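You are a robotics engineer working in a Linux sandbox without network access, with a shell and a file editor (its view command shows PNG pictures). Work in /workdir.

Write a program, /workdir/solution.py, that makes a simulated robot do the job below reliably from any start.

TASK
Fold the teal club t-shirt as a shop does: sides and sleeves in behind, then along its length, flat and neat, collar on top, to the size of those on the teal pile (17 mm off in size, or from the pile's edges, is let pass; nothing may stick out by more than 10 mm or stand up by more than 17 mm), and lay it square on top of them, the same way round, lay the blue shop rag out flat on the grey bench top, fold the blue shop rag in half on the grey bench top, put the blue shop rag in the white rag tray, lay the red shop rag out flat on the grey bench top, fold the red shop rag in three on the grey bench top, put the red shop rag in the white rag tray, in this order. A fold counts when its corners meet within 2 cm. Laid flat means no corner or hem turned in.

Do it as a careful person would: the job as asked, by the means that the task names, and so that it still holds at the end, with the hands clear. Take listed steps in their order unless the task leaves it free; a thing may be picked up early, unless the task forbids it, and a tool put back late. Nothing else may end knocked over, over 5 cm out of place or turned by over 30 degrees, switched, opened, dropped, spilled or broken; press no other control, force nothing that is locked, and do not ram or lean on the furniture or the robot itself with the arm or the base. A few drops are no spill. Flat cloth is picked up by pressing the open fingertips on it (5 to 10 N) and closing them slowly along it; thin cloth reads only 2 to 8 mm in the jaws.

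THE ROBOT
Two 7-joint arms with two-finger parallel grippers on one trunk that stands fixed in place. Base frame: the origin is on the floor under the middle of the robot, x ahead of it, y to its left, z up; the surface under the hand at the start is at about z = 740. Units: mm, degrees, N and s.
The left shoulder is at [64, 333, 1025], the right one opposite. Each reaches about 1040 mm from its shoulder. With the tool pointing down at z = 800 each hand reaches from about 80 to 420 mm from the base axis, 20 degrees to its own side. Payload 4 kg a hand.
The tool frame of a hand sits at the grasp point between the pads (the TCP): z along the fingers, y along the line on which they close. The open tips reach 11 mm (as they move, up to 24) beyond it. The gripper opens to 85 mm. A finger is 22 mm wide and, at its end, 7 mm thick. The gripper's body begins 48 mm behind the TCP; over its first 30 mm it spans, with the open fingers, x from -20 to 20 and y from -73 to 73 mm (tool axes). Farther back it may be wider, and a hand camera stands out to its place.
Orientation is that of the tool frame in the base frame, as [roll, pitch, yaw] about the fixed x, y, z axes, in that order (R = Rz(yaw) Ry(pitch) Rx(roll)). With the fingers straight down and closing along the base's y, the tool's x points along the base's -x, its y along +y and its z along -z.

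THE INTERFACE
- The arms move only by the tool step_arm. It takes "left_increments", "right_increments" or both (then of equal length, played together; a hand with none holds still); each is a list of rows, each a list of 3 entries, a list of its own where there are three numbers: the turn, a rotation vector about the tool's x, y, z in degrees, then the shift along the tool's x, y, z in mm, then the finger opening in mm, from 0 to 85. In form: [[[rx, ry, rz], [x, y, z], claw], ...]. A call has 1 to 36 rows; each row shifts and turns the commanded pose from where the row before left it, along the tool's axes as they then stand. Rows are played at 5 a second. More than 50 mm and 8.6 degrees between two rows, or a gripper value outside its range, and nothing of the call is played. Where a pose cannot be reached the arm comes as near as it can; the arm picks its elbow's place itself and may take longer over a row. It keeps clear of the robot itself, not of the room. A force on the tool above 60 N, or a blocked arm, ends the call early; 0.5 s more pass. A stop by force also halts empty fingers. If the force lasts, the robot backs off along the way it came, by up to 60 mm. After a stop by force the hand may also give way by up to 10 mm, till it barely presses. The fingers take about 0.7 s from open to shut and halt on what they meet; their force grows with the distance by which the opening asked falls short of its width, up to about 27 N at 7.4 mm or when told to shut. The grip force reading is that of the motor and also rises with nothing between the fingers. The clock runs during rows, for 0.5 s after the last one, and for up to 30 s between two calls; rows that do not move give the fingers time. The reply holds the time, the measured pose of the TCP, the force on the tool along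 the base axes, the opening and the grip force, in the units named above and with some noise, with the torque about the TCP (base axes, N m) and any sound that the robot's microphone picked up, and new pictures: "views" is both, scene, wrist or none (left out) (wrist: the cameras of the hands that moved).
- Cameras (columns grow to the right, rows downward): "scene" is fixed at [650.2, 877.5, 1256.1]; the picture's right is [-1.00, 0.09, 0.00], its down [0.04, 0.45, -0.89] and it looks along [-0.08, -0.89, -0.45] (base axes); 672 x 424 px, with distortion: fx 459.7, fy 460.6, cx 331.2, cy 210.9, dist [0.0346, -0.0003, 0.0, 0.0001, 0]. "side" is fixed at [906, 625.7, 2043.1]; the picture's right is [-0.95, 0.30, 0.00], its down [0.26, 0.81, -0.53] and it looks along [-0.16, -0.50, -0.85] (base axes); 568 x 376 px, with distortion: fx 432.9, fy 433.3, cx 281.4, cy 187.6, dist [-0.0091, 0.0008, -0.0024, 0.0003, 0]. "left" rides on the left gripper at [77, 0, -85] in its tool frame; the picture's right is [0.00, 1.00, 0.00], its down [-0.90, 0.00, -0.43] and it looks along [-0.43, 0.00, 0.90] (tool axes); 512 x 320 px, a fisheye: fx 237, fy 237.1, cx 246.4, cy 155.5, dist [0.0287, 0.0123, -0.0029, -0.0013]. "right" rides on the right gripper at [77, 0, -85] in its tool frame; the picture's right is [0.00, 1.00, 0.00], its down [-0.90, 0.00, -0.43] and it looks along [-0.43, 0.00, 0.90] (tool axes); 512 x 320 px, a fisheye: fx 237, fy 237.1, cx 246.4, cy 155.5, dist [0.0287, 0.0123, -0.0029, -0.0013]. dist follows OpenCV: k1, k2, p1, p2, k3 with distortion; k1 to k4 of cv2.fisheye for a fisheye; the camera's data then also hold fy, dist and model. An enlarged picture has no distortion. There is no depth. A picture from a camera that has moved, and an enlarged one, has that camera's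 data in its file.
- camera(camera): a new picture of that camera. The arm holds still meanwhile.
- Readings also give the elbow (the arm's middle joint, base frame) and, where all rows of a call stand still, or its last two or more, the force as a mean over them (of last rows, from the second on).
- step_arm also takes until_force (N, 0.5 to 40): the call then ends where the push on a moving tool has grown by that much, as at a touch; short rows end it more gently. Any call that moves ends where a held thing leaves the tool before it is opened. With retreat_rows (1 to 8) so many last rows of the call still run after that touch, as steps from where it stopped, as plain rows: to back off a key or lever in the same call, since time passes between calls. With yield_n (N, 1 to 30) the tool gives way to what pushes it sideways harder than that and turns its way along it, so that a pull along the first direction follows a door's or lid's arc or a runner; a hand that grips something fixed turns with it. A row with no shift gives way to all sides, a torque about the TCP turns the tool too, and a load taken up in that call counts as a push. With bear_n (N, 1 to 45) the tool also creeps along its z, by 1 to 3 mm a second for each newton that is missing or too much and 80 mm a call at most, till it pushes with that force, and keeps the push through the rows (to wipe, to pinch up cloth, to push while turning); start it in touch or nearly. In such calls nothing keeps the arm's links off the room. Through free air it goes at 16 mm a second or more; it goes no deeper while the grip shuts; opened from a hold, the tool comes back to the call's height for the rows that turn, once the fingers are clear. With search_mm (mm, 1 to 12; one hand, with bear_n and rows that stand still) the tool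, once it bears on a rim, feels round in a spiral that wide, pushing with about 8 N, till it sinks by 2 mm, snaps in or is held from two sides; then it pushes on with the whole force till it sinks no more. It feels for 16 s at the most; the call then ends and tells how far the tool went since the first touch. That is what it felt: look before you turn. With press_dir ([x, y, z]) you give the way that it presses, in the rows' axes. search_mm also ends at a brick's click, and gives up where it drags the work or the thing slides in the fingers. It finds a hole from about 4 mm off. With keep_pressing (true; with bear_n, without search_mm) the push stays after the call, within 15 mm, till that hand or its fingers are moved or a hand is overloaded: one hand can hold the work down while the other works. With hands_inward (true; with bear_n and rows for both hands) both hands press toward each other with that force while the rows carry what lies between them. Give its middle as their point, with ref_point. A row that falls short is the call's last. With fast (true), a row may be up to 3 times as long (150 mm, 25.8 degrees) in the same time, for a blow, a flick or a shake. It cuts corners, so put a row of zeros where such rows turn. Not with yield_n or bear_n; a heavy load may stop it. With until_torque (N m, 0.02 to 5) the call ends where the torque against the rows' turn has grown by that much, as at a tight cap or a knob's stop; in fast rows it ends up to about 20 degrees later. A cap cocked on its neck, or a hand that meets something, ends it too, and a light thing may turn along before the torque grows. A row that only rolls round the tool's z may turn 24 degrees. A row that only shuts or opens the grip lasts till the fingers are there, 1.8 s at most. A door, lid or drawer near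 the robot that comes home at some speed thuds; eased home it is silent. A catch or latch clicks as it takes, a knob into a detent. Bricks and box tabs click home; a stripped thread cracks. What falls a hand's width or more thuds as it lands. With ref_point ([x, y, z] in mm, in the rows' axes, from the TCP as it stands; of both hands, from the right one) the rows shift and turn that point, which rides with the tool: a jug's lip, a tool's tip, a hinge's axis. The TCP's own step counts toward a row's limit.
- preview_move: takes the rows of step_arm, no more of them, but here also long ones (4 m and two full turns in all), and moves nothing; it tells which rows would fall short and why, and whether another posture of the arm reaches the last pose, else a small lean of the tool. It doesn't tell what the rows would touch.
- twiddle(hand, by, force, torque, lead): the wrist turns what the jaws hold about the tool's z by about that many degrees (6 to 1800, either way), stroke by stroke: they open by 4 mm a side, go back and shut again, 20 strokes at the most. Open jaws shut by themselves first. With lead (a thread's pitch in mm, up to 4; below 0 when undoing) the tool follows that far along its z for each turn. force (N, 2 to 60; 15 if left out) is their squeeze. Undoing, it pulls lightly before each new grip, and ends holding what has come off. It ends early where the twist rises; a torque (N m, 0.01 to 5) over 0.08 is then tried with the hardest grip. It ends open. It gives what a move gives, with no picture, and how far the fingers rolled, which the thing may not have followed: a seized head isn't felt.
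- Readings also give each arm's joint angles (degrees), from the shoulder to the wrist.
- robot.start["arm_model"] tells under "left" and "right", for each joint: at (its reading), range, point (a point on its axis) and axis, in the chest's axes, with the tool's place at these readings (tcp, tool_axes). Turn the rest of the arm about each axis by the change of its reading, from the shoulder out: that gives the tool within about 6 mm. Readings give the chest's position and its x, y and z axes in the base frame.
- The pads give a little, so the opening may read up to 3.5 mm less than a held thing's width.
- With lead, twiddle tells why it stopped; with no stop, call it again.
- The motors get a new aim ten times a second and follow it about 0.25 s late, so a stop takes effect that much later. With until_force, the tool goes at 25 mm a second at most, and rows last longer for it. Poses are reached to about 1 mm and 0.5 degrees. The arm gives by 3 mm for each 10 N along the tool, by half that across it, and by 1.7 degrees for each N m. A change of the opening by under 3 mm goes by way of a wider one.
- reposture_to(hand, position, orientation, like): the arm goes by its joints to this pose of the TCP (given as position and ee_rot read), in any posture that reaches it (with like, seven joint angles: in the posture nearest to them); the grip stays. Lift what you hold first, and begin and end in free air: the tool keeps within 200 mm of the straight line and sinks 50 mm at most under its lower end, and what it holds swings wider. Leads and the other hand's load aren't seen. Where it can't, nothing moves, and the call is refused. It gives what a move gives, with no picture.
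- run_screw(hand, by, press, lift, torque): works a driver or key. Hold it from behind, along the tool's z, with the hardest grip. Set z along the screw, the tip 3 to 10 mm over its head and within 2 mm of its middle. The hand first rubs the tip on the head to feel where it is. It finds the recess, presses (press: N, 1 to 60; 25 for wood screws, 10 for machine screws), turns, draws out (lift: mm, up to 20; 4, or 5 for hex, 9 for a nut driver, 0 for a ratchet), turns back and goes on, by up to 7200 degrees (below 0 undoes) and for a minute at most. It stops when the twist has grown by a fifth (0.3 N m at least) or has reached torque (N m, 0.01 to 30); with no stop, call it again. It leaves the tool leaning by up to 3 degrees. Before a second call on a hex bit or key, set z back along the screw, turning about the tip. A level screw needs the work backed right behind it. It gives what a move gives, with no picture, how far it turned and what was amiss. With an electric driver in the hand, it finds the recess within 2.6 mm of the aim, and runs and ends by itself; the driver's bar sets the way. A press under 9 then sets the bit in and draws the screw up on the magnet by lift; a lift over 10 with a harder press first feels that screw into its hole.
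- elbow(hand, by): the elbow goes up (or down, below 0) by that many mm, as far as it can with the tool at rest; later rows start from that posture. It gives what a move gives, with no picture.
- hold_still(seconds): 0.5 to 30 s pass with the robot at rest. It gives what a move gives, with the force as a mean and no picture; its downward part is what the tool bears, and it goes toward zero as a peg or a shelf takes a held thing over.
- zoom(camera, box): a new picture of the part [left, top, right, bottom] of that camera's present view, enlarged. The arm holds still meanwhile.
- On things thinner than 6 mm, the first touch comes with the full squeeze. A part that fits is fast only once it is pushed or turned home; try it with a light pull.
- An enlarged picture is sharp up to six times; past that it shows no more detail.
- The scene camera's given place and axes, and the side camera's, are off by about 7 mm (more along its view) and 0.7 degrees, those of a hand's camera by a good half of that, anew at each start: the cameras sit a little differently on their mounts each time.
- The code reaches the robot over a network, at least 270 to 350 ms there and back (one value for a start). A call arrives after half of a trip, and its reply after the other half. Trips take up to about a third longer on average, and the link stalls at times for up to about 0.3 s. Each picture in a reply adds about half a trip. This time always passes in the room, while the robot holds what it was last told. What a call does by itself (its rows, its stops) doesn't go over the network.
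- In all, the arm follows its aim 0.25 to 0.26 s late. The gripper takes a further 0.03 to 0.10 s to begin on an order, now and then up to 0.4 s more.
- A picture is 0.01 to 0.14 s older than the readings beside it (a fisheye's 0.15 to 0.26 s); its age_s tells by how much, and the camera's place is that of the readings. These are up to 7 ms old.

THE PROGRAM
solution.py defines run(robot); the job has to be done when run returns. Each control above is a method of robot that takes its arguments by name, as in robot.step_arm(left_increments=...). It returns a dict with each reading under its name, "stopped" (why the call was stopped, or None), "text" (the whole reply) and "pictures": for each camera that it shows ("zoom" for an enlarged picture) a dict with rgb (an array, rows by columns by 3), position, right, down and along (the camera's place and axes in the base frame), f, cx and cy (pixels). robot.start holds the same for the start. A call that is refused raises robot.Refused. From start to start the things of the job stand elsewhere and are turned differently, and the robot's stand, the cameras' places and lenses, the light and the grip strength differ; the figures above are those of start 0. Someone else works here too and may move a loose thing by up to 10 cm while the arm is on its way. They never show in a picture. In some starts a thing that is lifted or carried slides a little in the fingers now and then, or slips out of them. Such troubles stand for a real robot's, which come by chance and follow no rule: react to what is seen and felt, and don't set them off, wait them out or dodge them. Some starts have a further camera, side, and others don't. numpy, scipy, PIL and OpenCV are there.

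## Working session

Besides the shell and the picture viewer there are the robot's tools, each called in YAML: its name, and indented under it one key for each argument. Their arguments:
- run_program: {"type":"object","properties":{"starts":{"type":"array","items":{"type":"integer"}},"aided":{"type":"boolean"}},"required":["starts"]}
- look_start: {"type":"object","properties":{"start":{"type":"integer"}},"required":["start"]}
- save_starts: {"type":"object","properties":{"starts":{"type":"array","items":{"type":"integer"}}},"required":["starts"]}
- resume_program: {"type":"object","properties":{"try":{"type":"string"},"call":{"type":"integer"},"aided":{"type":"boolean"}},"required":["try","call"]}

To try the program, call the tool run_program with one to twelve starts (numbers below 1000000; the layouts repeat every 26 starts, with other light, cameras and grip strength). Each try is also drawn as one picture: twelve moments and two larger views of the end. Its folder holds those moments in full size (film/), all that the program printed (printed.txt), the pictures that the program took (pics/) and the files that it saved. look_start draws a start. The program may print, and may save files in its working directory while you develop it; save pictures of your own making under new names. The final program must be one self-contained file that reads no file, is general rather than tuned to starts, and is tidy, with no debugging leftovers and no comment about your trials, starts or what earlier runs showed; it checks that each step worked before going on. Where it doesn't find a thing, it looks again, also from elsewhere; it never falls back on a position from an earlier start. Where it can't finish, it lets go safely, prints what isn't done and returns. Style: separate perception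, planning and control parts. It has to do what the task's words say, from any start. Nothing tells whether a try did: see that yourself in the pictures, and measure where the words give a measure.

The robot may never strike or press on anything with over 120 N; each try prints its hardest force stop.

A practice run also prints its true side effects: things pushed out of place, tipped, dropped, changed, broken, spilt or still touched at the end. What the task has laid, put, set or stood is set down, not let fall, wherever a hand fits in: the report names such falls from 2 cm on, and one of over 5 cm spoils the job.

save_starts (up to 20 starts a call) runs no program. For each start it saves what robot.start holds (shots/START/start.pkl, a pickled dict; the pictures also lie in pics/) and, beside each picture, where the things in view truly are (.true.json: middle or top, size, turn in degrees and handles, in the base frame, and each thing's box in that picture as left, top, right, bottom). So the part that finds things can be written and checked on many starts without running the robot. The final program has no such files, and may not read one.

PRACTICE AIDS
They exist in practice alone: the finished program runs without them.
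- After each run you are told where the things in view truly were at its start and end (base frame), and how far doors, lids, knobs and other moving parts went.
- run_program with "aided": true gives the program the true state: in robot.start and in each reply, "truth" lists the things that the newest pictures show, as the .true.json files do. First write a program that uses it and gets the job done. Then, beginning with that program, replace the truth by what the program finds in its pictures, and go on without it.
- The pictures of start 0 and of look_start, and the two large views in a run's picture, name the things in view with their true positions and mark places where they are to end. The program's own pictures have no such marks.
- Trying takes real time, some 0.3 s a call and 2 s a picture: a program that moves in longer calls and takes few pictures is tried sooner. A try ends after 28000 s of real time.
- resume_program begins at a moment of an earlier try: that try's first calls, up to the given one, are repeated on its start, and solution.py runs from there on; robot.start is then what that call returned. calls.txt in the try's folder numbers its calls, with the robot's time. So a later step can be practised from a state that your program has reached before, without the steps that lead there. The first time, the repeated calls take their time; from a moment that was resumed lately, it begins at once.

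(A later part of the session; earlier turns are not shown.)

View /workdir/runs/072_start104/film.png

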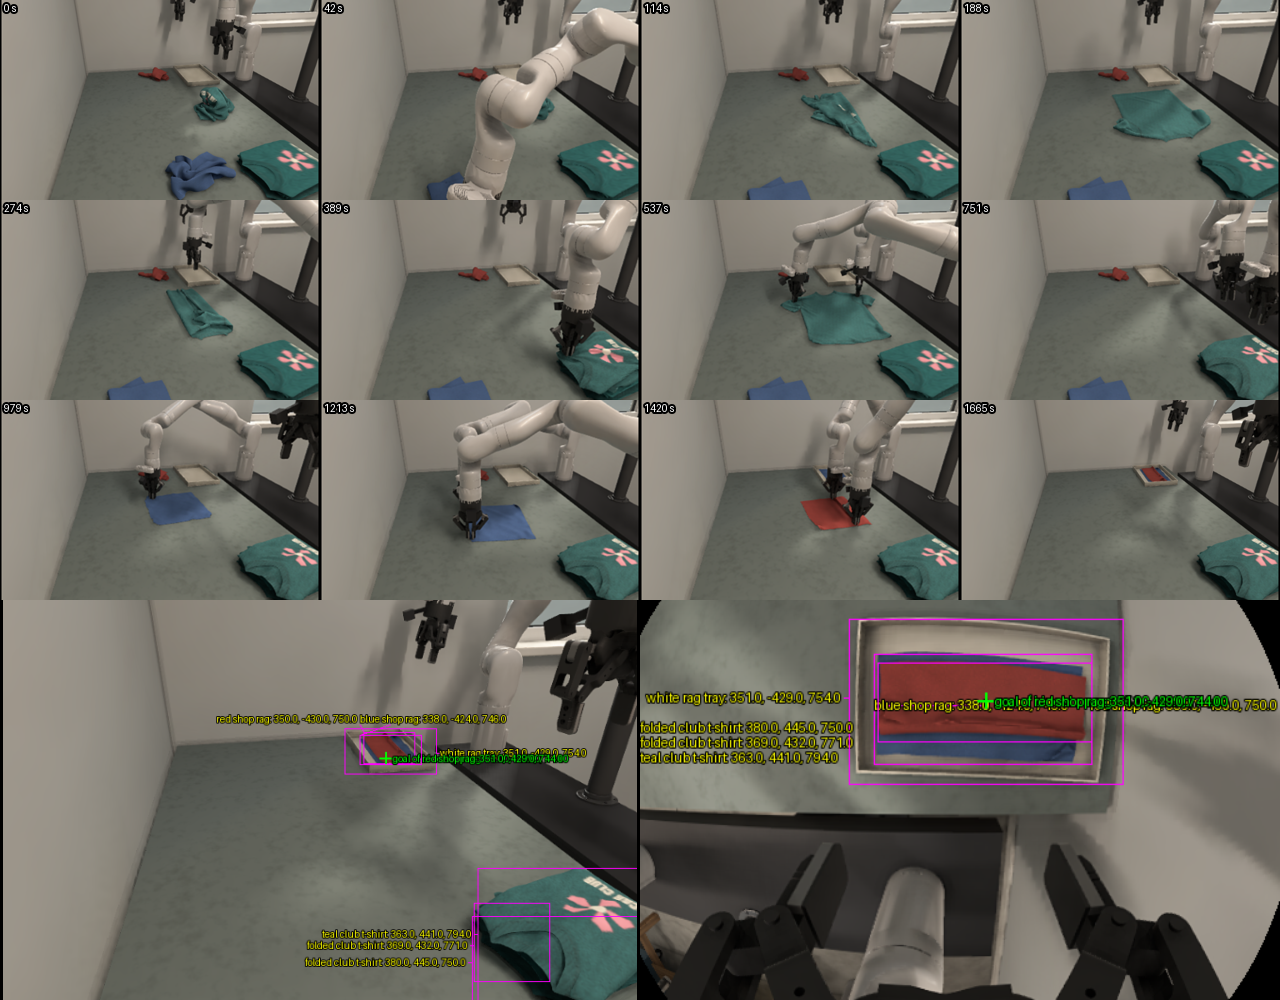

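```bash
cd /workdir; ls tools; head -20 runs/072_start104/calls.txt | cut -c1-220; ls runs/072_start104/pics | head -12; cat fin/g_plan.py fin/h_moves.py
```

```text
b.sh
crop.py
dd.py
ex.sh
f.sh
grid.py
load.py
m.sh
mock.py
mock2.py
mont.py
overview.py
rows.py
seq.py
shape.py
sheet.py
snaps.py
sum.sh
t_cal.py
t_chk.py
t_col.py
t_corn.py
t_cs.py
t_cv.py
t_fit.py
t_fl.py
t_flat.py
t_fold.py
t_half.py
t_lay.py
t_lies.py
t_map.py
t_mesh.py
t_pile.py
t_piles.py
t_pink.py
t_rag.py
t_rag2.py
t_rc.py
t_red.py
t_sh.py
t_slide.py
t_slide2.py
t_stuck.py
t_things.py
t_tray.py
t_tuck.py
t_w.py
t_why.py
t_x.py
tidy1.py
w.py
1 5.7 s step_arm
2 6.0 s camera
3 6.5 s camera
4 10.2 s step_arm
5 10.5 s camera
6 10.9 s camera
7 15.7 s step_arm
8 16.0 s camera
9 16.4 s camera
10 21.5 s step_arm
11 21.8 s camera
12 22.4 s zoom
13 26.3 s step_arm
14 35.2 s step_arm
15 42.4 s step_arm
16 46.0 s step_arm
17 49.1 s step_arm
18 49.5 s camera
19 50.0 s zoom
20 83.8 s step_arm
000_left.json
000_left.png
000_right.json
000_right.png
000_scene.json
000_scene.png
000_side.json
000_side.png
003_left.json
003_left.png
004_right.json
004_right.png
# ======================================================================================
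# Planning: room, grips and postures
# ======================================================================================

class Room:
    """What the arms and the cloths have to keep clear of."""

    NEAR, FAR, STAND_TOP = 200.0, 990.0, 900.0

    def __init__(self):
        self.right, self.left = -490.0, 500.0
        self.pile = self.tray = None
        self.cloths = {}

    def arm_gap(self, balls):
        """How far rows of balls keep from the walls, the robot's stand, the bench and what stands on it."""
        x, y, z = np.moveaxis(balls, -1, 0)
        under = z - BALL_RADII * (np.arange(len(BALL_RADII)) < len(BALL_RADII) - 1)
        gaps = [y - BALL_RADII - self.right - 12, self.FAR - x - BALL_RADII, under[..., :-1] - BENCH - 4,
                np.maximum(x - self.NEAR + 15, z - self.STAND_TOP) - BALL_RADII]
        if self.pile:
            gaps.append(np.maximum(self.pile.distance(balls[..., :2]) - BALL_RADII - 12, under - PILE_TOP - 3))
        if self.tray:
            off_rim = np.abs((np.abs(self.tray.local(balls[..., :2])) - self.tray.size / 2 + 2).max(-1))
            gaps.append(np.maximum(off_rim - BALL_RADII, under - TRAY_RIM - 6))
        return min(gap.min() for gap in gaps)

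    def finger_gap(self, spots, floor):
        """How far fingertips at these places keep from the tray's rim and from the sides of the pile."""
        off_rim = np.abs((np.abs(self.tray.local(spots)) - self.tray.size / 2 + 2).max(-1)).min() - 2
        return math.inf if floor >= PILE_TOP else min(off_rim, self.pile.distance(spots).min() - 6)

    def floor_at(self, place):
        """The height of what lies under a place."""
        if self.pile.distance(place) == 0:
            return PILE_TOP
        return TRAY_FLOOR if self.tray.distance(place) == 0 else BENCH

    def space(self, cloth):
        """A function that tells how far places lie from the bench's edges and from the other things."""
        grid = Grid((100, -760), (1100, 860), 8.0)
        places = grid.places()
        x, y = np.moveaxis(places, -1, 0)
        free = (x > self.NEAR) & (x < self.FAR) & (y > self.right) & (y < self.left)
        for box in (self.pile, self.tray):
            free &= box.distance(places) > 0
        for other, shape in self.cloths.items():
            if other != cloth:
                free &= shape.inside(places) < 0
        field = grid.cell * (ndimage.distance_transform_edt(free) - ndimage.distance_transform_edt(~free))
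        return lambda spots: grid.read(field, spots)

    def placings(self, cloth, footprint, bearings, bother):
        """Places, bearings and costs for a footprint (points along and across the bearing); the best first.

        bother(places, bearing) adds what else speaks against them.
        """
        space = self.space(cloth)
        places = Grid((220, -500), (900, 700), 20.0).places().reshape(-1, 2)
        found = []
        for bearing in bearings:
            crowding = np.maximum(28 - space(places[:, None] + rotated(footprint, bearing)), 0)
            costs = 4 * crowding.max(1) + 8 * crowding.mean(1) + bother(places, bearing)
            found += [(costs[i], bearing, places[i]) for i in np.argsort(costs)[:40]]
        given = []
        for cost, bearing, place in sorted(found, key=lambda entry: entry[0]):
            if not any(abs(wrap(bearing - b)) < 20 and length(place - p) < 50 for b, p in given):
                given.append((bearing, place))
                yield place, bearing, cost


class Grip:
    """Where and how to pinch cloth.

    The fingers come down round spot and close along outward, or up to play degrees off it. The hand
    slides meanwhile, so that the inner finger may stay put, and dip lowers the outer one. spare is the
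    cloth beyond the pinch, and fuss the cost of closing askew. The jaws should then read between least
    and most; a grip that is exact is not tried again on the spot.
    """

    def __init__(self, spot, outward, opening, spare, play=30, fuss=18, floor=BENCH, slide=0.0, dip=0.0, press=7.0,
                 least=1.85, most=math.inf, exact=False):
        self.spot, self.outward, self.opening, self.spare = np.asarray(spot, float), unit(outward), opening, spare
        self.play, self.fuss, self.floor, self.dip, self.press = play, fuss, floor, dip, press
        self.least, self.most, self.exact = least, most, exact
        self.slide = -slide * opening / 2 * self.outward
        self.held = self.spot + self.slide
        self.edge = self.held + self.outward * spare

    @classmethod
    def across(cls, edge, outward, opening, depth, **options):
        """Rolls an edge up against the outer finger; the inner one comes down so deep within the cloth."""
        grip = cls(edge - unit(outward) * (depth - opening / 2), outward, opening, depth - 4, **options)
        grip.edge = np.asarray(edge, float)
        return grip


class Stop:
    """A moment of a move: where the fingertips are, by how much the cloth has turned, and how far it is turned over."""

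    def __init__(self, places, heights, turn=0.0, pace=45.0, lean=(0.0, 0.0), over=0.0):
        self.places = np.reshape(places, (-1, 2))
        self.heights = np.broadcast_to(heights, len(self.places))
        self.turn, self.pace, self.lean, self.over = turn, pace, np.asarray(lean), over


class Move:
    """Grips, the stops that they go through, and how they let go.

    At the end the held edges face along ways, and the fingers open and go on that way by stroke, rising
    a little. With unroll, they first draw the edge back out. result is where the cloth should then lie.
    """

    def __init__(self, grips, stops, ways, stroke, unroll=False, result=None, opening=20.0, rise=1.0, slack=0.0):
        self.grips, self.stops, self.stroke, self.unroll = grips, stops, stroke, unroll
        self.result, self.rise, self.slack = result, rise, slack
        self.ways = np.broadcast_to(ways, (len(grips), 2))
        self.back = (max(grip.spare for grip in grips) + 10) * unroll
        self.opening = self.back + 4 if unroll else opening

    def spanning(self, span):
        """The stops for hands that took the cloth so far apart and leave it a little slack."""
        stops = [copy.copy(stop) for stop in self.stops]
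        for stop in stops:
            apart = unit(stop.places[0] - stop.places[1]) * (span - self.slack)
            stop.places = stop.places.mean(0) + np.outer((0.5, -0.5), apart)
        return stops

    def finger_gap(self, room):
        """How far the fingers keep from the tray and the pile as they let go."""
        first, last = (-self.back, self.stroke + self.opening) if self.unroll else (
            -self.opening / 2, self.stroke + self.opening / 2)
        end = self.stops[-1]
        return min(room.finger_gap(finger_track(place, way, first, last), end.heights[0])
                   for place, way in zip(end.places, self.ways))


def finger_track(place, way, first, last):
    """Points of the patch that fingers cover, from first to last along a way."""
    along, across = np.meshgrid(np.linspace(first - 7, last + 7, 15), (-11, 0, 11))
    return place + along[..., None] * way + across[..., None] * left_of(way)


class Stance:
    """A hand over a grip, turned to a yaw and tilted about the line on which it closes."""

    HOVER = 9.0

    def __init__(self, hand, arm, room, grip, yaw, tilt):
        self.hand, self.arm, self.room, self.grip, self.known = hand, arm, room, grip, {}
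        self.askew = wrap(yaw + 90 - heading(grip.outward), 180)
        height = grip.floor + self.HOVER + 11 * abs(math.sin(math.radians(tilt)))
        self.pose = tool_at((*grip.spot, height), yaw, tilt * direction(yaw) - grip.dip * grip.outward, fingertips(grip.opening))

    def posture(self, swivel):
        """The arm's joints and balls, or None if it cannot stand so."""
        if swivel not in self.known:
            joints = self.arm.natural(self.pose, swivel)
            balls = None if joints is None else self.arm.balls(joints)
            self.known[swivel] = (joints, balls) if joints is not None and self.room.arm_gap(balls) > 0 else None
        return self.known[swivel]


class Hold:
    """One hand's way of taking a grip and carrying it through stops; its lean turns with the cloth."""

    def __init__(self, stance, index, stops, lean):
        self.stance, self.index, self.stops, self.lean = stance, index, stops, lean
        self.hand, self.arm, self.grip, self.pinch = stance.hand, stance.arm, stance.grip, stance.pose
        self.traced, self.posture, self.cost = {}, None, 0.0

    def pose(self, stop):
        place, yaw = stop.places[self.index], self.pinch[3] + stop.turn - 2 * stop.over * self.stance.askew
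        lean = rotated(self.lean, stop.turn) + stop.lean
        pose = self.arm.posed((*place, stop.heights[self.index]), yaw, lean, fingertips())
        return shifted(pose, up=np.abs(tool_axes(pose)[2, :2]) @ (11, 8))

    def way(self):
        return [shifted(self.pinch, self.grip.held - self.grip.spot, 12)] + [self.pose(stop) for stop in self.stops]

    def hand_balls(self):
        return np.array([pose[:3] + HAND_BALLS @ tool_axes(pose).T for pose in self.way])

    def balls(self, counts, swivel):
        """The arm's balls along the move, or None if it can't be made."""
        if swivel not in self.traced:
            keys = [self.pinch] + self.way
            poses = [a + (b - a) * k / n for a, b, n in zip(keys, keys[1:], counts) for k in range(1, n + 1)]
            traced = self.arm.trace(self.stance.posture(swivel)[0], poses)
            self.traced[swivel] = traced[1] if traced and self.stance.room.arm_gap(traced[1]) > 0 else None
        return self.traced[swivel]


def hold_choices(hand, arm, room, grips, index, stops):
    """The ways in which a hand may take one of the grips, each with a cost and the elbow's swivel."""
    grip, choices = grips[index], []
    inward = unit(grips[1 - index].held - grip.held) if len(grips) == 2 else np.array([0, -SIDE[hand]])
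    for off in (0, grip.play, -grip.play):
        closing = rotated(grip.outward, off)
        if room.finger_gap(finger_track(grip.spot, closing, -grip.opening / 2, grip.opening / 2), grip.floor) < 7:
            continue
        for yaw, tilt in itertools.product(arm.yaws(grip.spot, heading(closing) - 90), (0, 15, -15, 30, -30, 45, -45)):
            stance = Stance(hand, arm, room, grip, yaw, tilt)
            twist = max(abs(yaw + stop.turn - arm.mid_yaw(stop.places[index])) for stop in stops)
            if twist < 185 and 250 < arm.upright(stance.pose)[4] < arm.upper + arm.fore - 14:
                for lean in (0, 16, 32, 48):
                    hold = Hold(stance, index, stops, lean * inward)
                    cost = (grip.fuss * bool(off) + 0.5 * abs(tilt) + 2 * max(abs(tilt) - 30, 0) + 0.5 * lean
                            + 0.25 * max(twist - 90, 0))
                    choices += [(cost + 0.6 * abs(swivel), hold, swivel) for swivel in (0, 45, -45)]
    return sorted(choices, key=lambda choice: choice[0])[:250]


def plan_holds(arms, resting, room, grips, stops, effort=160):
    """The holds with which the hands can take these grips through these stops, or None.

    resting holds the balls of each arm when it is out of the way.
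    """
    tips = [np.array([(*grip.edge, grip.floor) for grip in grips])] * 2
    tips += [np.column_stack([stop.places, stop.heights]) for stop in stops]
    turns = np.abs(np.diff([0, 0] + [stop.turn for stop in stops]))
    counts = [1 + int(max(np.linalg.norm(b - a, axis=1).max() / 70, turn / 20))
              for a, b, turn in zip(tips, tips[1:], turns)]
    teams = []
    for hands in itertools.permutations(HANDS, len(grips)):
        stretch = sum(max(max(length(t[i] - arms[h].shoulder) for t in tips) - 650, 0) for i, h in enumerate(hands))
        crossed = max(max(SIDE[hands[0]] * (t[-1, 1] - t[0, 1]) for t in tips), 0)
        if stretch < 680 and crossed < 130:
            choices = [hold_choices(h, arms[h], room, grips, i, stops) for i, h in enumerate(hands)]
            teams += [(0.1 * stretch + 0.2 * crossed + sum(c[0] for c in team), team) for team in itertools.product(*choices)]

    @functools.cache
    def can_stand(*stances):
        postures = [stance.posture(swivel) for stance, swivel in stances]
        return all(postures) and (len(postures) == 1 or arms_apart(postures[0][1], postures[1][1]) > 0)

    @functools.cache
    def hands_clear(*holds):
        return len(holds) == 1 or arms_apart(holds[0].hand_balls, holds[1].hand_balls) > 0

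    for cost, team in sorted(teams, key=lambda entry: entry[0]):
        holds, balls = [hold for _, hold, _ in team], []
        if (any(hold.traced.get(swivel, True) is None for _, hold, swivel in team)
                or not can_stand(*((hold.stance, swivel) for _, hold, swivel in team)) or not hands_clear(*holds)):
            continue
        for _, hold, swivel in team:
            effort -= 0.01 if swivel in hold.traced else 1
            balls.append(hold.balls(counts, swivel))
            if balls[-1] is None:
                break
        else:
            if arms_apart(balls[0], balls[1] if len(team) == 2 else resting[OTHER[holds[0].hand]]) > 0:
                for _, hold, swivel in team:
                    hold.posture, hold.cost = hold.stance.posture(swivel)[0], cost
                return holds
        if effort < 0:
            break
    return None


# ======================================================================================
# Planning: the paths of held cloth
# ======================================================================================

def hang_stops(grips, centre, hang, above, turn):
    """Stops that lift held cloth till it hangs free and bring the grips above these places."""
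    spots = np.array([grip.held for grip in grips])
    middle, goal = spots.mean(0), above.mean(0)
    start = middle + np.clip(0.6 * (centre - middle), -120, 120)
    start += (np.clip(start, (380, -250), (640, 330)) - start) * 0.6
    stops = [Stop(spots, grips[0].floor + 45), Stop(spots - middle + start, BENCH + hang + 40)]
    steps = 1 + int(abs(turn) / 40)
    for k in range(1, steps + 1):
        share = k / steps
        apart = rotated(spots - middle, share * turn) * (1 - share) + rotated(above - goal, (share - 1) * turn) * share
        stops.append(Stop(start + (goal - start) * share + apart, BENCH + hang + 40 - 20 * share, share * turn))
    return stops


def lay_stops(ends, bearing, run, turn):
    """Stops that draw hanging cloth out on the bench, toward a bearing, till the grips are at the ends."""
    last = min(70.0, 0.3 * run)
    return [Stop(ends - last * direction(bearing), BENCH + 0.45 * last, turn), Stop(ends, BENCH + 3, turn, pace=25)]


def fold_stops(grips, goals, floor, lean):
    """Stops that turn the held flap over, so that the edge at each grip comes to lie at its goal."""
    held = np.array([grip.edge - grip.outward * grip.spare for grip in grips])
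    inward = unit(np.mean(goals, axis=0) - held.mean(0))
    runs = np.array([goal - inward * grip.spare for grip, goal in zip(grips, goals)]) - held
    flaps = np.linalg.norm(runs, axis=1) / 2
    return [Stop(held + along * runs, floor + 3 + up * flaps, pace=25, lean=-share * lean * inward, over=share)
            for along, up, share in ((0.15, 0.42, 0), (0.5, 0.8, 0), (0.78, 0.66, 0.5), (0.94, 0.33, 1), (1, 0, 1))]


def halving_stops(grips, way, hang, back):
    """Stops that lift a ridge till both halves of the cloth hang from it, and draw them down, one on the other."""
    held, lean, drag = np.array([grip.held for grip in grips]), -30 * way, 35
    touch = held - back * way
    return [Stop(held, BENCH + 0.6 * hang, pace=25), Stop(held, BENCH + hang + 20, pace=25),
            Stop(touch - 45 * way, BENCH + hang + 50, pace=25), Stop(touch, BENCH + hang + 20, pace=15),
            Stop(touch + 0.45 * hang * way, BENCH + 0.92 * hang, pace=15),
            Stop(touch + (0.8 * hang + 0.65 * drag) * way, BENCH + 0.3 * hang, pace=15, lean=lean),
            Stop(touch + (hang + drag) * way, BENCH + 8, pace=15, lean=lean)]


def carrying_stops(grips, lifts, end, way, turn, floor, path):
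    """Stops that lift a folded rag by its fold, carry it hanging and lay it down along a way, till the grips are round end.

    lifts are distances back from the grips and heights; path holds distances ahead of end, heights and leans.
    """
    held = np.array([grip.held for grip in grips])
    middle = held.mean(0)
    start, above = middle - lifts[-1][0] * grips[0].outward, end + path[0][0] * way
    stops = [Stop(held - back * grips[0].outward, BENCH + height, pace=25) for back, height in lifts]
    stops += [Stop(start + (above - start) * share + rotated(held - middle, share * turn), floor + path[0][1], share * turn,
                   pace=25, lean=-share * path[0][2] * way) for share in np.linspace(0, 1, 2 + int(abs(turn) / 30))]
    for ahead, height, lean in path[1:]:
        places = np.maximum(end + ahead * way + rotated(held - middle, turn), (Room.NEAR + 6, -math.inf))
        stops.append(Stop(places, floor + height, turn, pace=14, lean=-lean * way))
    return stops


def transfer_stops(grips, packet, goal, floor, flip=False, lean=0.0):
    """Stops that lift a folded cloth by the edge that its box's axis points to, and lay it into the box goal.

    That edge ends up where the axis of goal points to; with flip, the other face comes up.
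    """
    turn = wrap(heading(goal.axis) - heading(packet.axis) + 180 * flip)
    held = np.array([grip.edge - grip.outward * grip.spare for grip in grips])
    middle = held.mean(0)
    ahead = packet.local(middle)[0]
    hang, drag = ahead + packet.size[0] / 2, 8
    high = max(floor, PILE_TOP) + hang + 40
    start, end = middle - 0.8 * hang * packet.axis, goal.at(ahead + goal.size[0] / 2 - packet.size[0] / 2, 0)
    above = end - goal.axis * (hang + drag)
    stops = [Stop(held - back * hang * packet.axis, grips[0].floor + 10 + up * hang, pace=25)
             for back, up in ((0.15, 0.3), (0.5, 0.72), (0.8, 1.05))]
    for share in np.linspace(0, 1, 2 + int(abs(turn) / 30)):
        places = start + (above - start) * share + rotated(held - middle, share * turn)
        stops.append(Stop(places, high, share * turn, pace=25))
    apart = rotated(held - middle, turn)
    lean = -lean * goal.axis
    stops.append(Stop(above + apart, floor + hang + 14, turn, pace=8, lean=lean))
    stops += [Stop(end + apart - goal.axis * (back * hang + share * drag), floor + 4 + up * hang, turn, pace=15, lean=lean)
              for back, share, up in ((0.85, 1, 0.9), (0.55, 0.6, 0.66), (0.2, 0.2, 0.3), (0, 0, 0))]
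    return stops


def camera_poses(arms, sample, outline):
    """Hands and poses from which a hand's camera sees most of an outline; the best first."""
    middle = (outline.min(0) + outline.max(0)) / 2
    found = []
    for hand, height, ahead, turn in itertools.product(HANDS, (400, 490, 580), (-70, -20, 30, 80), (0, 90)):
        yaw = 180 - turn * SIDE[hand]
        place = np.clip(middle + ahead * direction(yaw + 180), (330, -380), (760, 640))
        pose = arms[hand].posed((*place, BENCH + height), yaw, -10 * direction(yaw), CAMERA_ON_TOOL)
        seen = sample.from_pose(pose).sees(outline, BENCH).mean()
        found.append((600 * (1 - seen) + 0.12 * height + 0.15 * length(place - middle) + 0.25 * turn
                      + 0.5 * length(pose[4:]) + 0.1 * max(-SIDE[hand] * place[1], -60), hand, pose))
    return [(hand, pose) for _, hand, pose in sorted(found, key=lambda entry: entry[0])]


# ======================================================================================
# Planning: grips and moves for the t-shirt and the rags
# ======================================================================================
# Where a move takes edge, that is Shape.edge, or as_planned if the cloth is not yet there.

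# The creases lie a little closer than the pile is wide: they round out when the shirt is turned over.
FOLD_WIDTH, FOLD_LENGTH = 170.0, 223.0
FOLD_BULGE, FOLD_TAPER = 3.0, 6.0

# For a rag of two or three layers: how far its top fold is lifted (back, up), where it ends beyond
# the tray's middle, and the way there (ahead, up, lean). Drawn in over the rim, the two halves are
# brushed the right way; of three layers, the lowest is laid down first.
TRAY_PATHS = {
    2: (((37, 70), (93, 137)), 50,
        ((-159, 179, 20), (-159, 128, 20), (-129, 115, 20), (-84, 85, 20), (-45, 45, 24), (0, 8, 24))),
    3: (((31, 46), (62, 87), (20, 188)), 26,
        ((31, 220, 0), (31, 182, 0), (13, 166, 0), (-98, 110, 12), (-86, 80, 12), (-40, 62, 12), (-11, 35, 25), (0, 8, 25)))}

# Pinches on the top fold of such a rag (opening, depth, dip); after a miss, the next one is tried.
FOLD_PINCHES = {2: ((48, 19, 1.5), (48, 19, 2.7), (48, 19, 0.4), (52, 24, 1.5)),
                3: ((39, 19, 3.0), (39, 19, 1.8), (39, 19, 4.2), (43, 23, 3.0))}


def as_planned(place, _outward, _reach):
    return place


def outline_points(polygon, step=40.0):
    """Points along a polygon's sides."""
    return np.concatenate([np.linspace(a, b, 1 + int(length(b - a) / step), endpoint=False)
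                           for a, b in zip(polygon, np.roll(polygon, -1, 0))])


def cover_points(polygon):
    """Points along a polygon's sides, and a few within."""
    rim = outline_points(polygon)
    return np.concatenate([rim, (rim[::3] + rim.mean(0)) / 2])


def within_reach(place):
    return np.clip(place, (270, -420), (790, 560))


def tip_grip(shape, tip, opening=44, **options):
    return Grip.across(tip, shape.outward(tip), opening, opening - 9, play=45, **options)


def top_grips(room, spot):
    """Grips that take the top layer of a cloth, away from its edges."""
    return [Grip(spot, direction(angle), 46, 23, play=45, floor=room.floor_at(spot)) for angle in (0, 90)]


def shoulder(across):
    """A point on the shirt's shoulder seam."""
    half = np.array(SHIRT_HALF[3:6], float)
    return np.array([np.interp(abs(across), half[:, 1], half[:, 0]), across])


def side_folds(edge, lie, side, crease, outward):
    """The ways to fold one side of the shirt, by its cuff and its hem, in over the line through crease."""
    grips = [Grip.across(edge(lie.spread((down, side * across)), outward, 50), outward, 36, 28, play=25, fuss=fuss)
             for down, across, fuss in ((136, 231, 18), (415, 157, 60))]
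    goals = [grip.edge - 2 * ((grip.edge - crease) @ outward + more) * outward
             for grip, more in zip(grips, (FOLD_BULGE, FOLD_BULGE + FOLD_TAPER))]
    for lean in (30, 12):
        yield Move(grips, fold_stops(grips, goals, BENCH + 8, lean), -outward, 22, rise=4)


def hem_folds(edge, strip):
    """The ways to fold the hem of the strip, whose axis points to the collar, up toward the collar."""
    crease = strip.at(strip.size[0] / 2 - FOLD_LENGTH, 0)
    for across, lean in ((62, 30), (62, 12), (72, 12), (72, 0), (48, 12)):
        grips = [Grip.across(edge(strip.at(-strip.size[0] / 2, side * across), -strip.axis, 30), -strip.axis, 40, 32, play=25)
                 for side in (1, -1)]
        goals = [grip.edge + 2 * ((crease - grip.edge) @ strip.axis - 2 * FOLD_BULGE) * strip.axis for grip in grips]
        yield Move(grips, fold_stops(grips, goals, BENCH + 8, lean), strip.axis, 20)


def packet_grips(edge, packet):
    """Grips on the fold that the folded shirt's axis points to."""
    return [Grip.across(edge(packet.at(packet.size[0] / 2, across), packet.axis, 25), packet.axis, 44, 34, play=20)
            for across in (54, -54)]


def pile_transfers(edge, packet, pile):
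    """The ways to lift the folded shirt by its fold and lay it on the pile, turned over."""
    grips, goal = packet_grips(edge, packet), Box(pile.at(-3, 0), -pile.axis, packet.size)
    for lean in (25, 12, 0, -15, -30):
        yield Move(grips, transfer_stops(grips, packet, goal, PILE_TOP + 6, True, lean), goal.axis, 30, result=goal, opening=30)


def rag_grip(shape, place, out, reach, play):
    return Grip.across(shape.edge(place, out, reach), out, 44, 34, play=play)


def corner_grip(shape, corner, out):
    """A grip near a square corner, on the side that faces out."""
    toward = min(corner.ways, key=lambda way: abs(way @ out))
    return rag_grip(shape, corner.tip + 14 * toward, out, 15, 20)


def hem_grip(shape, corner, side, distance):
    """A grip on one of a corner's sides."""
    way = corner.ways[side]
    return rag_grip(shape, corner.tip + distance * way, left_of(way) * np.sign(left_of(way) @ corner.outward), 20, 30)


def box_hems(shape, corners):
    """For each hem of a rag that lies spread out: the worse flaw of its corners, two grips and the way out."""
    box = shape.box((1, 0))
    for out in (box.axis, -box.axis, left_of(box.axis), -left_of(box.axis)):
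        places = [box.centre + RAG_SIDE / 2 * out + side * (RAG_SIDE / 2 - 16) * left_of(out) for side in (1, -1)]
        yield max(flaw for flaw, _, way in corners if way @ out > 0), [rag_grip(shape, p, out, 20, 20) for p in places], out


def rag_folds(shape, box, layers):
    """The ways to pinch up a ridge across a flat rag and lay it over, so that the side its box's axis points to is on top."""
    along = box.size[0] * (0.5 - {2: 0.5, 3: 0.3125}[layers])
    spots = [shape.edge(box.at(along, 0) + side * box.size[1] / 2, side, 25) - 13 * side
             for side in (left_of(box.axis), -left_of(box.axis))]
    grips = [Grip(spot, box.axis, 42, 21, play=10, exact=True) for spot in spots]
    if layers == 2:
        paths = [halving_stops(grips, -box.axis, RAG_SIDE / 2 - grips[0].spare, back) for back in (10, 90)]
    else:
        run = box.size[0] / 2 + along + 13 - grips[0].spare
        paths = [fold_stops(grips, [spot - run * box.axis for spot in spots], BENCH + 6, 30)]
    size = np.array([RAG_SIDE / layers, RAG_SIDE])
    for stops in paths:
        folded = Box(stops[-1].places.mean(0) + (size[0] / 2 - 15) * box.axis, box.axis, size)
        yield Move(grips, stops, -box.axis, 16, result=folded, rise=4)


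def tray_transfers(edge, box, layers, tray, floor, misses=(0, 0)):
    """The ways to take a folded rag by its top fold and lay it in the tray; misses counts those at each grip."""
    out, (lifts, beyond, path) = -box.axis, TRAY_PATHS[layers]
    pinches = [FOLD_PINCHES[layers][count % len(FOLD_PINCHES[layers])] for count in misses]
    for across, aside in ((122, 0), (114, 0), (114, 12)):
        grips = [Grip.across(edge(box.at(-box.size[0] / 2, side * across), out, 25), out, opening, depth, play=10, slide=1,
                             dip=dip, press=8, most=6 if layers == 3 and max(misses) < 2 else math.inf, exact=True)
                 for side, (opening, depth, dip) in zip((1, -1), pinches)]
        for way in sorted((left_of(tray.axis), -left_of(tray.axis)), key=lambda way: -way @ out):
            goal = Box(tray.centre + aside * tray.axis * np.sign(tray.axis[1]), -way, box.size)
            stops = carrying_stops(grips, lifts, goal.centre + beyond * way, way, wrap(heading(way) - heading(out)), floor, path)
            yield Move(grips, stops, way, 16, result=goal, rise=4, slack=2.5)
```

```bash
cd /workdir; cat fin/i_ctl.py fin/k_worker.py
```

```text
# ======================================================================================
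# Control: arms, fingers and cameras
# ======================================================================================

class Body:
    """Moves the arms along poses, after checking the way against the joints and the room."""

    CALL_ROWS = 36
    CLEAR = BENCH + 150

    def __init__(self, robot, room):
        self.robot, self.room = robot, room
        chest = np.array(robot.start["chest position"], float)
        self.arms = {h: Arm(robot.start["arm_model"][h], chest) for h in HANDS}
        self.reply = dict(robot.start)
        self.opening = {h: min(85.0, self.width(h)) for h in HANDS}

    def resting(self):
        """The balls of each arm at its resting place."""
        return {h: self.arms[h].balls(self.posture(h, self.rest(h))) for h in HANDS}

    def note(self, reply):
        self.reply.update(reply)
        return reply

    def clock(self):
        return float(self.reply["t"])

    def joints(self, hand):
        return np.array(self.reply[hand + "_joint angles"], float)

    def pose(self, hand):
        return self.arms[hand].pose_of(np.array(self.reply[hand + "_position"], float),
                                       self.reply[hand + "_ee_rot"], self.joints(hand))

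    def tip(self, hand):
        pose = self.pose(hand)
        return pose[:3] + tool_axes(pose) @ fingertips(self.width(hand))

    def width(self, hand):
        return float(self.reply[hand + "_width"])

    def picture(self, hand):
        return self.note(self.robot.camera(camera=hand))["pictures"][hand]

    def enlarged(self, hand, box):
        return self.note(self.robot.zoom(camera=hand, box=[int(v) for v in box]))["pictures"]["zoom"]

    def passable(self, ways, twist=360.0):
        """Whether these ways can be gone; an arm that is too near to something may not come nearer."""
        now = {h: self.arms[h].balls(self.joints(h))[None] for h in HANDS}
        balls = dict(now)
        for hand, rows in in_step({h: self.pose(h) for h in ways}, ways, 55).items():
            traced = self.arms[hand].trace(self.joints(hand), rows, twist)
            if traced is None or self.room.arm_gap(traced[1]) < min(0, self.room.arm_gap(now[hand])) - 4:
                return False
            balls[hand] = traced[1]
        return arms_apart(*balls.values()) > min(0, arms_apart(*now.values())) - 4

    def swing_gap(self, steps):
        """The least gap that is left when the arms go by their joints, one after the other, to these postures."""
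        joints, gaps = {h: self.joints(h) for h in HANDS}, [0.0]
        for hand, _, posture in steps:
            balls, other = self.arms[hand].sweep(joints[hand], posture), self.arms[OTHER[hand]].balls(joints[OTHER[hand]])
            gaps += [self.room.arm_gap(balls) - min(0, self.room.arm_gap(balls[0])), balls[:, -1, 2].min() - BENCH - 85,
                     arms_apart(balls, other) - min(0, arms_apart(balls[0], other))]
            joints[hand] = posture
        return min(gaps)

    def swing(self, targets):
        """Brings the arms by their joints to poses and postures, if need be by way of their resting places."""
        ends, plans = {h: (h, *targets[h]) for h in HANDS}, []
        for across, counts in ((400.0, (0, 1, 2)), (170.0, (1, 2))):
            rests = {h: (h, self.rest(h, across=across), self.posture(h, self.rest(h, across=across))) for h in HANDS}
            plans += [[rests[h] for h in first] + [ends[h] for h in order]
                      for count in counts for first in itertools.permutations(HANDS, count) for order in (HANDS, HANDS[::-1])]
        for steps in plans:
            if self.swing_gap(steps) < -6:
                continue
            try:
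                for hand, pose, posture in steps:
                    if np.abs(posture - self.joints(hand)).max() > 3:
                        angles = Rotation.from_matrix(tool_axes(pose)).as_euler("xyz", degrees=True)
                        self.note(self.robot.reposture_to(hand=hand, position=pose[:3].tolist(),
                                                          orientation=angles.tolist(), like=posture.tolist()))
            except self.robot.Refused:
                continue
            if all(length(self.pose(h)[:3] - targets[h][0][:3]) < 20 for h in HANDS):
                return True
        return False

    def posture(self, hand, pose):
        """Joint angles for a pose that keep the arm clear of the room."""
        arm = self.arms[hand]
        for swivel in (0, 35, -35, 70, -70):
            joints = arm.natural(pose, swivel)
            if joints is not None and self.room.arm_gap(arm.balls(joints)) > 0:
                return joints
        raise NoWay("the arm finds no posture there")

    def play(self, rows, openings=None, **options):
        """Plays rows of poses; openings gives a hand one opening, or one for each row. Tells why it stopped early."""
        count = len(next(iter(rows.values())))
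        claws = {h: np.broadcast_to((openings or {}).get(h, self.opening[h]), count) for h in rows}
        for first in range(0, count, self.CALL_ROWS):
            calls = {}
            for h in rows:
                last, steps = self.pose(h) if first == 0 else rows[h][first - 1], []
                for pose, claw in list(zip(rows[h], claws[h]))[first:first + self.CALL_ROWS]:
                    axes = tool_axes(last)
                    turn = np.degrees(turn_vector(axes.T @ tool_axes(pose)))
                    steps.append([turn.round(3).tolist(), (axes.T @ (pose[:3] - last[:3])).round(3).tolist(),
                                  round(float(claw), 2)])
                    last = pose
                calls[h + "_increments"] = steps
                self.opening[h] = steps[-1][2]
            try:
                stopped = self.note(self.robot.step_arm(**calls, **options))["stopped"]
            except self.robot.Refused as refusal:
                stopped = str(refusal) or "a move was refused"
            if stopped:
                return stopped
        return None

    def follow(self, ways, pace=45.0, openings=None, **options):
        """Goes through the poses on straight lines."""
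        return self.play(in_step({h: self.pose(h) for h in ways}, ways, pace), openings, **options)

    def go(self, ways, pace=45.0, openings=None, within=12.0):
        """Follows ways, and checks that their end was reached."""
        stopped = self.follow(ways, pace, openings)
        if stopped or any(length(self.pose(h)[:3] - ways[h][-1][:3]) > within for h in ways):
            raise Trouble(stopped or "an arm fell short")

    def above(self, hand, pose):
        """A pose over this one, clear of everything on the bench."""
        return pose if pose[2] >= self.CLEAR else self.arms[hand].posed((*pose[:2], self.CLEAR), pose[3], pose[4:])

    def aside(self, hand, poses, by):
        """A hand's pose drawn back toward its resting place and away from the other hand."""
        pose = poses[hand]
        way = self.rest(hand)[:2] - pose[:2]
        return shifted(pose, unit(unit(way) + 0.7 * unit(pose[:2] - poses[OTHER[hand]][:2])) * min(by, length(way) + 40))

    def rest(self, hand, yaw=None, across=400.0):
        """The hand's resting place, turned as nearly to a yaw as is easy."""
        place = (390.0, max(SIDE[hand] * across, self.room.right + 150), 1080.0)
        middle = self.arms[hand].mid_yaw(place)
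        return self.arms[hand].posed(place, middle if yaw is None else np.clip(yaw, middle - 90, middle + 90))

    def travel(self, goals, openings, then=None, postures=None, retry=True):
        """Brings the empty hands to goals, in postures from which they can go on through then.

        postures are known to allow that. A hand without a goal goes out of the way.
        """
        goals = {h: goals[h] if h in goals else self.rest(h, self.pose(h)[3]) for h in HANDS}
        highs = {h: self.above(h, goals[h]) for h in HANDS}
        rises = {h: [self.above(h, self.pose(h))] for h in HANDS}
        steps = len(next(iter(then.values()))) if then else 0
        onward = {h: [goals[h]] + (then or {}).get(h, [goals[h]] * steps) for h in HANDS}
        if self.passable({h: rises[h] + [highs[h]] + onward[h] for h in HANDS}, 100 if retry else 360):
            self.go({h: rises[h] + [highs[h], goals[h]] for h in HANDS}, openings=openings)
            return
        if any(self.pose(h)[2] < self.CLEAR - 5 for h in HANDS):
            self.follow(rises)
            parting = {h: [self.aside(h, {k: self.pose(k) for k in HANDS}, 130)] for h in HANDS}
            if arms_apart(*(self.arms[h].balls(self.joints(h)) for h in HANDS)) < 60 and self.passable(parting):
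                self.follow(parting)
        if self.swing_in(goals, highs, postures or {}, openings):
            return
        if not retry:
            raise NoWay("the hands cannot get there")
        self.withdraw()
        self.travel(goals, openings, then, postures, retry=False)

    def swing_in(self, goals, highs, postures, openings):
        """Swings the arms to waiting places and goes on to the goals, with both hands at once or one by one."""
        for spreads in sorted(itertools.product((0, 130, 260, 390), repeat=2), key=sum):
            targets, balls = {}, {}
            for hand, spread in zip(HANDS, spreads):
                start = goals[hand] if hand in postures else highs[hand]
                known = postures[hand] if hand in postures else self.posture(hand, start)
                wait = self.aside(hand, highs, spread)
                traced = self.arms[hand].trace(known, [*np.linspace(start, highs[hand], 4), *np.linspace(highs[hand], wait, 6)])
                if traced and self.room.arm_gap(traced[1]) > -6:
                    targets[hand], balls[hand] = (wait, traced[0]), traced[1]
            if len(targets) < 2:
                continue
            orders = [[HANDS]] * bool(arms_apart(*balls.values()) > -8)
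            orders += [[(a,), (b,)] for a, b in itertools.permutations(HANDS)
                       if min(arms_apart(balls[a], balls[b][-1]), arms_apart(balls[a][0], balls[b]) + 18) > 10]
            if orders and self.swing(targets):
                for hands in orders[0]:
                    self.go({h: [highs[h], goals[h]] for h in hands}, openings=openings)
                return True
        return False

    def withdraw(self):
        """Raises the elbows and takes the hands to their resting places on straight lines, as far as they can go."""
        for hand in 2 * HANDS:
            if np.abs(self.joints(hand)[[0, 2]]).max() > 100:
                with contextlib.suppress(self.robot.Refused):
                    self.note(self.robot.elbow(hand=hand, by=150))
            pose = self.pose(hand)
            way = {hand: [self.above(hand, pose), self.rest(hand, pose[3])]}
            if length(pose[:3] - way[hand][-1][:3]) > 40 and self.passable(way):
                self.follow(way)


class Fingers:
    """Pinches cloth, carries it and lets it go."""

    EMPTY = 0.6

    def __init__(self, body):
        self.body = body

    @staticmethod
    def ways(holds, stops):
        return {hold.hand: [hold.pose(stop) for stop in stops] for hold in holds}

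    def pinch(self, holds):
        """Takes the grips, in postures that allow the stops to come; a hand that gets nothing tries again, wider."""
        body = self.body
        body.travel({hold.hand: hold.pinch for hold in holds}, {hold.hand: hold.grip.opening for hold in holds},
                    {hold.hand: hold.way for hold in holds}, {hold.hand: hold.posture for hold in holds})
        self.shut(holds)
        missed = [hold.index for hold in holds if not hold.grip.least <= body.width(hold.hand) <= hold.grip.most]
        if missed and holds[0].grip.exact:
            raise Miss(missed)
        for wider in (8, 14):
            empty = [hold for hold in holds if body.width(hold.hand) < (hold.grip.least if wider == 8 else self.EMPTY)]
            if empty:
                again = {hold.hand: hold.pinch for hold in empty}
                body.follow({h: [shifted(body.pose(h), up=20)] for h in again})
                body.go({h: [shifted(pose, up=up) for up in (12, 12, 12, 0)] for h, pose in again.items()},
                        openings={hold.hand: hold.grip.opening + wider for hold in empty})
                self.shut(empty)
        self.check(holds)

    def shut(self, holds):
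        """Presses the open fingertips on the cloth and closes them along it."""
        body, sink = self.body, 5.0
        shares = np.array([1] * 4 + [*np.linspace(1, 0, 7)[1:], 0])
        for _ in range(3):
            rows, openings = {}, {}
            for hold in holds:
                pose, width = body.pose(hold.hand), body.width(hold.hand)
                slide = hold.grip.slide * width / hold.grip.opening
                rows[hold.hand] = [shifted(pose, (1 - share) * slide + (0.3 * (k % 2), 0), -sink * min(k + 1, 2) / 2)
                                   for k, share in enumerate(shares)]
                openings[hold.hand] = shares * max(width, 0) * (width > 8)
            if not body.play(rows, openings, bear_n=holds[0].grip.press):
                break
            shares, sink = shares[2:], 0.0

    def check(self, holds):
        if any(self.body.width(hold.hand) < self.EMPTY for hold in holds):
            raise Slip("the fingers are empty")

    def carry(self, holds, stops, first=False):
        """Takes the held cloth through stops; where the arms cannot lean as planned at the end, they stay upright."""
        body = self.body
        ways, paces = self.ways(holds, stops), [stop.pace for stop in stops]
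        if first:
            ways, paces = {h: [shifted(body.pose(h), up=16)] + way for h, way in ways.items()}, [16] + paces
        try:
            body.go(ways, paces, within=30)
        except Trouble:
            last = stops[-1]
            if not last.lean.any() or any(length(body.tip(hold.hand)[:2] - last.places[hold.index]) > 70 for hold in holds):
                raise
            body.go(self.ways(holds, [Stop(last.places, last.heights, last.turn, over=last.over)]), 15, within=30)
        finally:
            self.check(holds)

    def stretch(self, holds, most):
        """Draws the hands apart till the cloth is taut, and tells how far apart they then are."""
        body = self.body
        a, b = (body.tip(hold.hand)[:2] for hold in holds)
        apart = unit(a - b) * max(most - length(a - b), 10) / 2
        body.follow({hold.hand: [shifted(body.pose(hold.hand), sign * apart)] for hold, sign in zip(holds, (1, -1))},
                    pace=5, until_force=1.5)
        self.check(holds)
        return self.span()

    def span(self):
        return length((self.body.tip("left") - self.body.tip("right"))[:2])

    def let_go(self, holds, move):
        if move.unroll:
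            self.unroll(holds, move)
        else:
            self.stroke(holds, move)

    def stroke(self, holds, move):
        """Opens the fingers and strokes the edge of the cloth outward as they leave it."""
        body = self.body
        path = [(move.stroke * k / 3, move.rise * k / 3) for k in (0, 0, 1, 2, 3)] + [(move.stroke, 16), (move.stroke, 56)]
        body.play({hold.hand: [shifted(body.pose(hold.hand), out * way, up) for out, up in path]
                   for hold, way in zip(holds, move.ways)},
                  {hold.hand: max(move.opening, body.width(hold.hand) + 17) for hold in holds})

    def unroll(self, holds, move):
        """Sets the fingers down, draws the cloth back with the inner one till its edge lies flat, and forward again."""
        body = self.body
        rows, openings = {}, {}
        for hold, way in zip(holds, move.ways):
            pose, out = body.pose(hold.hand), rotated(hold.grip.outward, move.stops[-1].turn)
            jaws = unit(tool_axes(pose)[:2, 1])
            jaws *= np.sign(jaws @ out)
            back = -move.back * out
            path = [(np.array([0.3 * (k % 2), 0]), 0) for k in range(3)]
            path += [(back * k / 5, move.opening * k / 5) for k in range(1, 6)]
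            path += [(back + (move.stroke * way - back) * k / 5, move.opening) for k in range(6)]
            rows[hold.hand] = [shifted(pose, inner + jaws * opening / 2, -2) for inner, opening in path]
            openings[hold.hand] = np.array([opening for _, opening in path], float)
        if body.play(rows, openings, bear_n=5):
            body.play({h: [body.pose(h)] * 3 for h in rows}, dict.fromkeys(rows, move.opening))
        body.follow({h: [shifted(body.pose(h), up=45)] for h in rows})

    def smooth(self, hold, path):
        """Presses the fingertips along a path: places of the inner finger, outward from the grip's spot, and openings."""
        body, hand, grip, axes = self.body, hold.hand, hold.grip, tool_axes(hold.pinch)
        jaws = unit(axes[:2, 1]) * np.sign(axes[:2, 1] @ grip.outward)

        def pose(inner, opening, height):
            shift = axes @ (fingertips(grip.opening) - fingertips(opening))
            return shifted(hold.pinch, shift[:2] + jaws * (inner + opening / 2), shift[2] + height - Stance.HOVER)

        path = [path[0]] * 3 + [*path, path[-1]]
        body.travel({hand: pose(*path[0], 35)}, {hand: path[0][1]}, {hand: [pose(*path[0], 5)]}, {hand: hold.posture})
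        body.go({hand: [pose(*path[0], 5)]})
        body.play({hand: [shifted(pose(*step, 0), (0.3 * (k % 2), 0)) for k, step in enumerate(path)]},
                  {hand: [opening for _, opening in path]}, bear_n=4)
        body.follow({hand: [shifted(body.pose(hand), up=45)]})

    def pat(self, hold, stops):
        """Takes the shut fingers through stops."""
        self.body.travel({hold.hand: hold.pinch}, {hold.hand: 2}, {hold.hand: hold.way}, {hold.hand: hold.posture})
        self.body.go(self.ways([hold], stops), 48)

    def put_down(self):
        """Lowers whatever the hands still hold, over the middle of the bench if they can, and opens them."""
        body, room = self.body, self.body.room
        shut = [h for h in HANDS if body.opening[h] < 1]
        full = [h for h in shut if body.width(h) > self.EMPTY]
        if not shut:
            return
        tips = {h: body.tip(h) for h in shut}
        if full and max(tips[h][2] for h in full) > BENCH + 60:
            middle = np.mean([tips[h][:2] for h in full], axis=0)
            for share in (1, 0.5, 0):
                shift, ways = share * (np.clip(middle, (480, -60), (620, 160)) - middle), {}
                for h, tip in tips.items():
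                    place = tip[:2] + shift
                    near = min(box.distance(place) for box in (room.pile, room.tray)) < 50
                    low = (PILE_TOP + 15 if near else BENCH + 20) + 130 * (h not in full)
                    ways[h] = [body.arms[h].posed((*place, z), body.pose(h)[3], point=fingertips()) for z in (tip[2], low)]
                if body.passable(ways):
                    body.follow(ways)
                    break
        body.play({h: [shifted(body.pose(h), up=up) for up in (0, 0, 15, 45)] for h in shut}, dict.fromkeys(shut, 34))


# ======================================================================================
# Control: whole moves
# ======================================================================================

class Worker:
    """The moves that the job is made of. Each returns where the cloth should then lie."""

    def __init__(self, robot):
        self.room = Room()
        self.body = Body(robot, self.room)
        self.eyes = Eyes(self.body)
        self.fingers = Fingers(self.body)

    def report(self, text):
        print(f"{self.body.clock():5.0f} s  {text}")

    def holds(self, move):
        if move.finger_gap(self.room) < 4:
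            return None
        return plan_holds(self.body.arms, self.body.resting(), self.room, move.grips, move.stops)

    def cost(self, moves):
        """What the first of these moves that the arms allow would cost them; infinite if there is none."""
        return next((holds[0].cost + 60 * rank for rank, holds in enumerate(map(self.holds, moves)) if holds), math.inf)

    def take(self, name, moves):
        """Pinches the cloth for the first of these moves that the arms allow."""
        for move in moves:
            holds = self.holds(move)
            if holds:
                with contextlib.suppress(NoWay):
                    self.fingers.pinch(holds)
                    return holds, move
        raise NoWay(f"the hands cannot {name}")

    def move(self, name, moves):
        holds, move = self.take(name, moves)
        self.fingers.carry(holds, move.spanning(self.fingers.span()) if move.slack else move.stops, first=True)
        self.fingers.let_go(holds, move)
        return move.result

    def smooth(self, tip, outward):
        """Strokes a corner of a cloth outward."""
        grip = Grip(tip - 9 * outward, outward, 62, 0, play=20)
        holds = self.holds(Move([grip], [Stop(grip.spot, BENCH + 50)], outward, 0))
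        if holds:
            self.fingers.smooth(holds[0], [(-31, opening) for opening in range(8, 63, 6)])

    def pat(self, spots, floor):
        """Pats a cloth flat at these spots."""
        stops = [Stop(spot, floor + height) for spot in spots for height in (47, 6, 6, 47)]
        holds = self.holds(Move([Grip(spots[0], (0, 1), 2, 0, play=60, floor=floor + 45)], stops, (0, 1), 0))
        if holds:
            self.fingers.pat(holds[0], stops)

    def draw_out(self, cloth, shape, grips, hang, home, bearings):
        """Lifts a cloth by the first of these grips that a hand can take, and lays it down drawn out long."""
        footprint = cover_points(np.array([(0, 30), (0, -30), (-hang / 2, -110), (-hang, -80), (-hang, 80), (-hang / 2, 110)]))

        def bother(places, bearing):
            return 0.3 * np.linalg.norm(places - direction(bearing) * hang / 2 - home, axis=1)

        def moves():
            placings = list(itertools.islice(self.room.placings(cloth, footprint, bearings, bother), 8))
            for some in (placings[:4], placings[4:]):
                for grip, (end, bearing, _) in itertools.product(grips, some):
                    above = within_reach(end - direction(bearing) * (hang + 140))
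                    stops = hang_stops([grip], shape.centre, hang + grip.floor - BENCH, above[None], 0)
                    stops += lay_stops(end[None], bearing, length(end - above), 0)
                    yield Move([grip], stops, direction(bearing), 20, result=(end + rotated(footprint, bearing), end))

        return self.move(f"draw the {CLOTHS[cloth]} out", moves())

    def lay_out(self, cloth, shape, grips, footprint, home, lead=None, wanted=None, targets=None, span=None, most=None,
                unroll=False):
        """Lifts a cloth by two grips, draws it taut and lays it down with the grips ahead.

        The footprint is the cloth as it should lie behind the grips, which are span apart on it, or most
        at the most. lead is the way that the cloth must go, as it lies now, for the right face to come up,
        and wanted is the best bearing. targets, if given, are the only places and bearings to choose from.
        """
        hang, middle = -footprint[:, 0].min(), (footprint.min(0) + footprint.max(0)) / 2
        gap = grips[0].held - grips[1].held
        line, span, footprint = unit(gap), span or length(gap), cover_points(footprint)

        def turn_for(bearing):
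            if lead is None:
                return wrap(bearing - heading(left_of(line)), 180)
            return wrap(bearing - heading(left_of(line) * np.sign(left_of(line) @ lead)))

        def crosses(bearing):
            apart = [rotated(gap, turn)[1] for turn in np.linspace(0, turn_for(bearing), 9)]
            return min(apart) < -115 and max(apart) > 115

        def bother(places, bearing):
            behind = places - direction(bearing) * (hang + 20)
            askew = abs(wrap(bearing, 180)) * 0.8 if wanted is None else abs(wrap(bearing - wanted)) * 1.5
            return (0.3 * np.linalg.norm(places + rotated(middle, bearing) - home, axis=1) + askew
                    + 0.6 * np.linalg.norm(behind - within_reach(behind), axis=1)
                    + 0.6 * np.linalg.norm(places - np.clip(places, (300, -300), (680, 330)), axis=1)
                    + 4 * max(abs(turn_for(bearing)) - 100, 0) + 1000 * crosses(bearing))

        def planned(end, bearing, width):
            turn, way = turn_for(bearing), direction(bearing)
            above = within_reach(end - way * (hang + 70))
            apart = np.outer((0.5, -0.5), rotated(line, turn))
            slack = above + apart * min(span - 8, length(gap) + 30)
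            stops = hang_stops(grips, shape.centre, hang + grips[0].floor - BENCH, slack, turn)
            stops += [Stop(above + apart * width, stops[-1].heights, turn)]
            stops += lay_stops(end + apart * width, bearing, length(end - above), turn)
            return Move(grips, stops, [unit(way + side) for side in apart], 12 if unroll else 20, unroll, (end, bearing))

        if not self.holds(Move(grips, [Stop([grip.held for grip in grips], PILE_TOP + 60)], line, 0)):
            targets = []
        elif targets is None:
            targets = itertools.islice(self.room.placings(cloth, footprint, range(0, 360, 15), bother), 10)
        holds, move = self.take(f"lay the {CLOTHS[cloth]} out", (
            planned(end, bearing, span) for end, bearing, *_ in targets if abs(turn_for(bearing)) < 135 and not crosses(bearing)))
        end, bearing = move.result
        self.fingers.carry(holds, move.stops[:-3], first=True)
        move = planned(end, bearing, self.fingers.stretch(holds, most or span + 70) - 14)
        self.fingers.carry(holds, move.stops[-3:])
        self.fingers.let_go(holds, move)
        return end + rotated(footprint, bearing)
```

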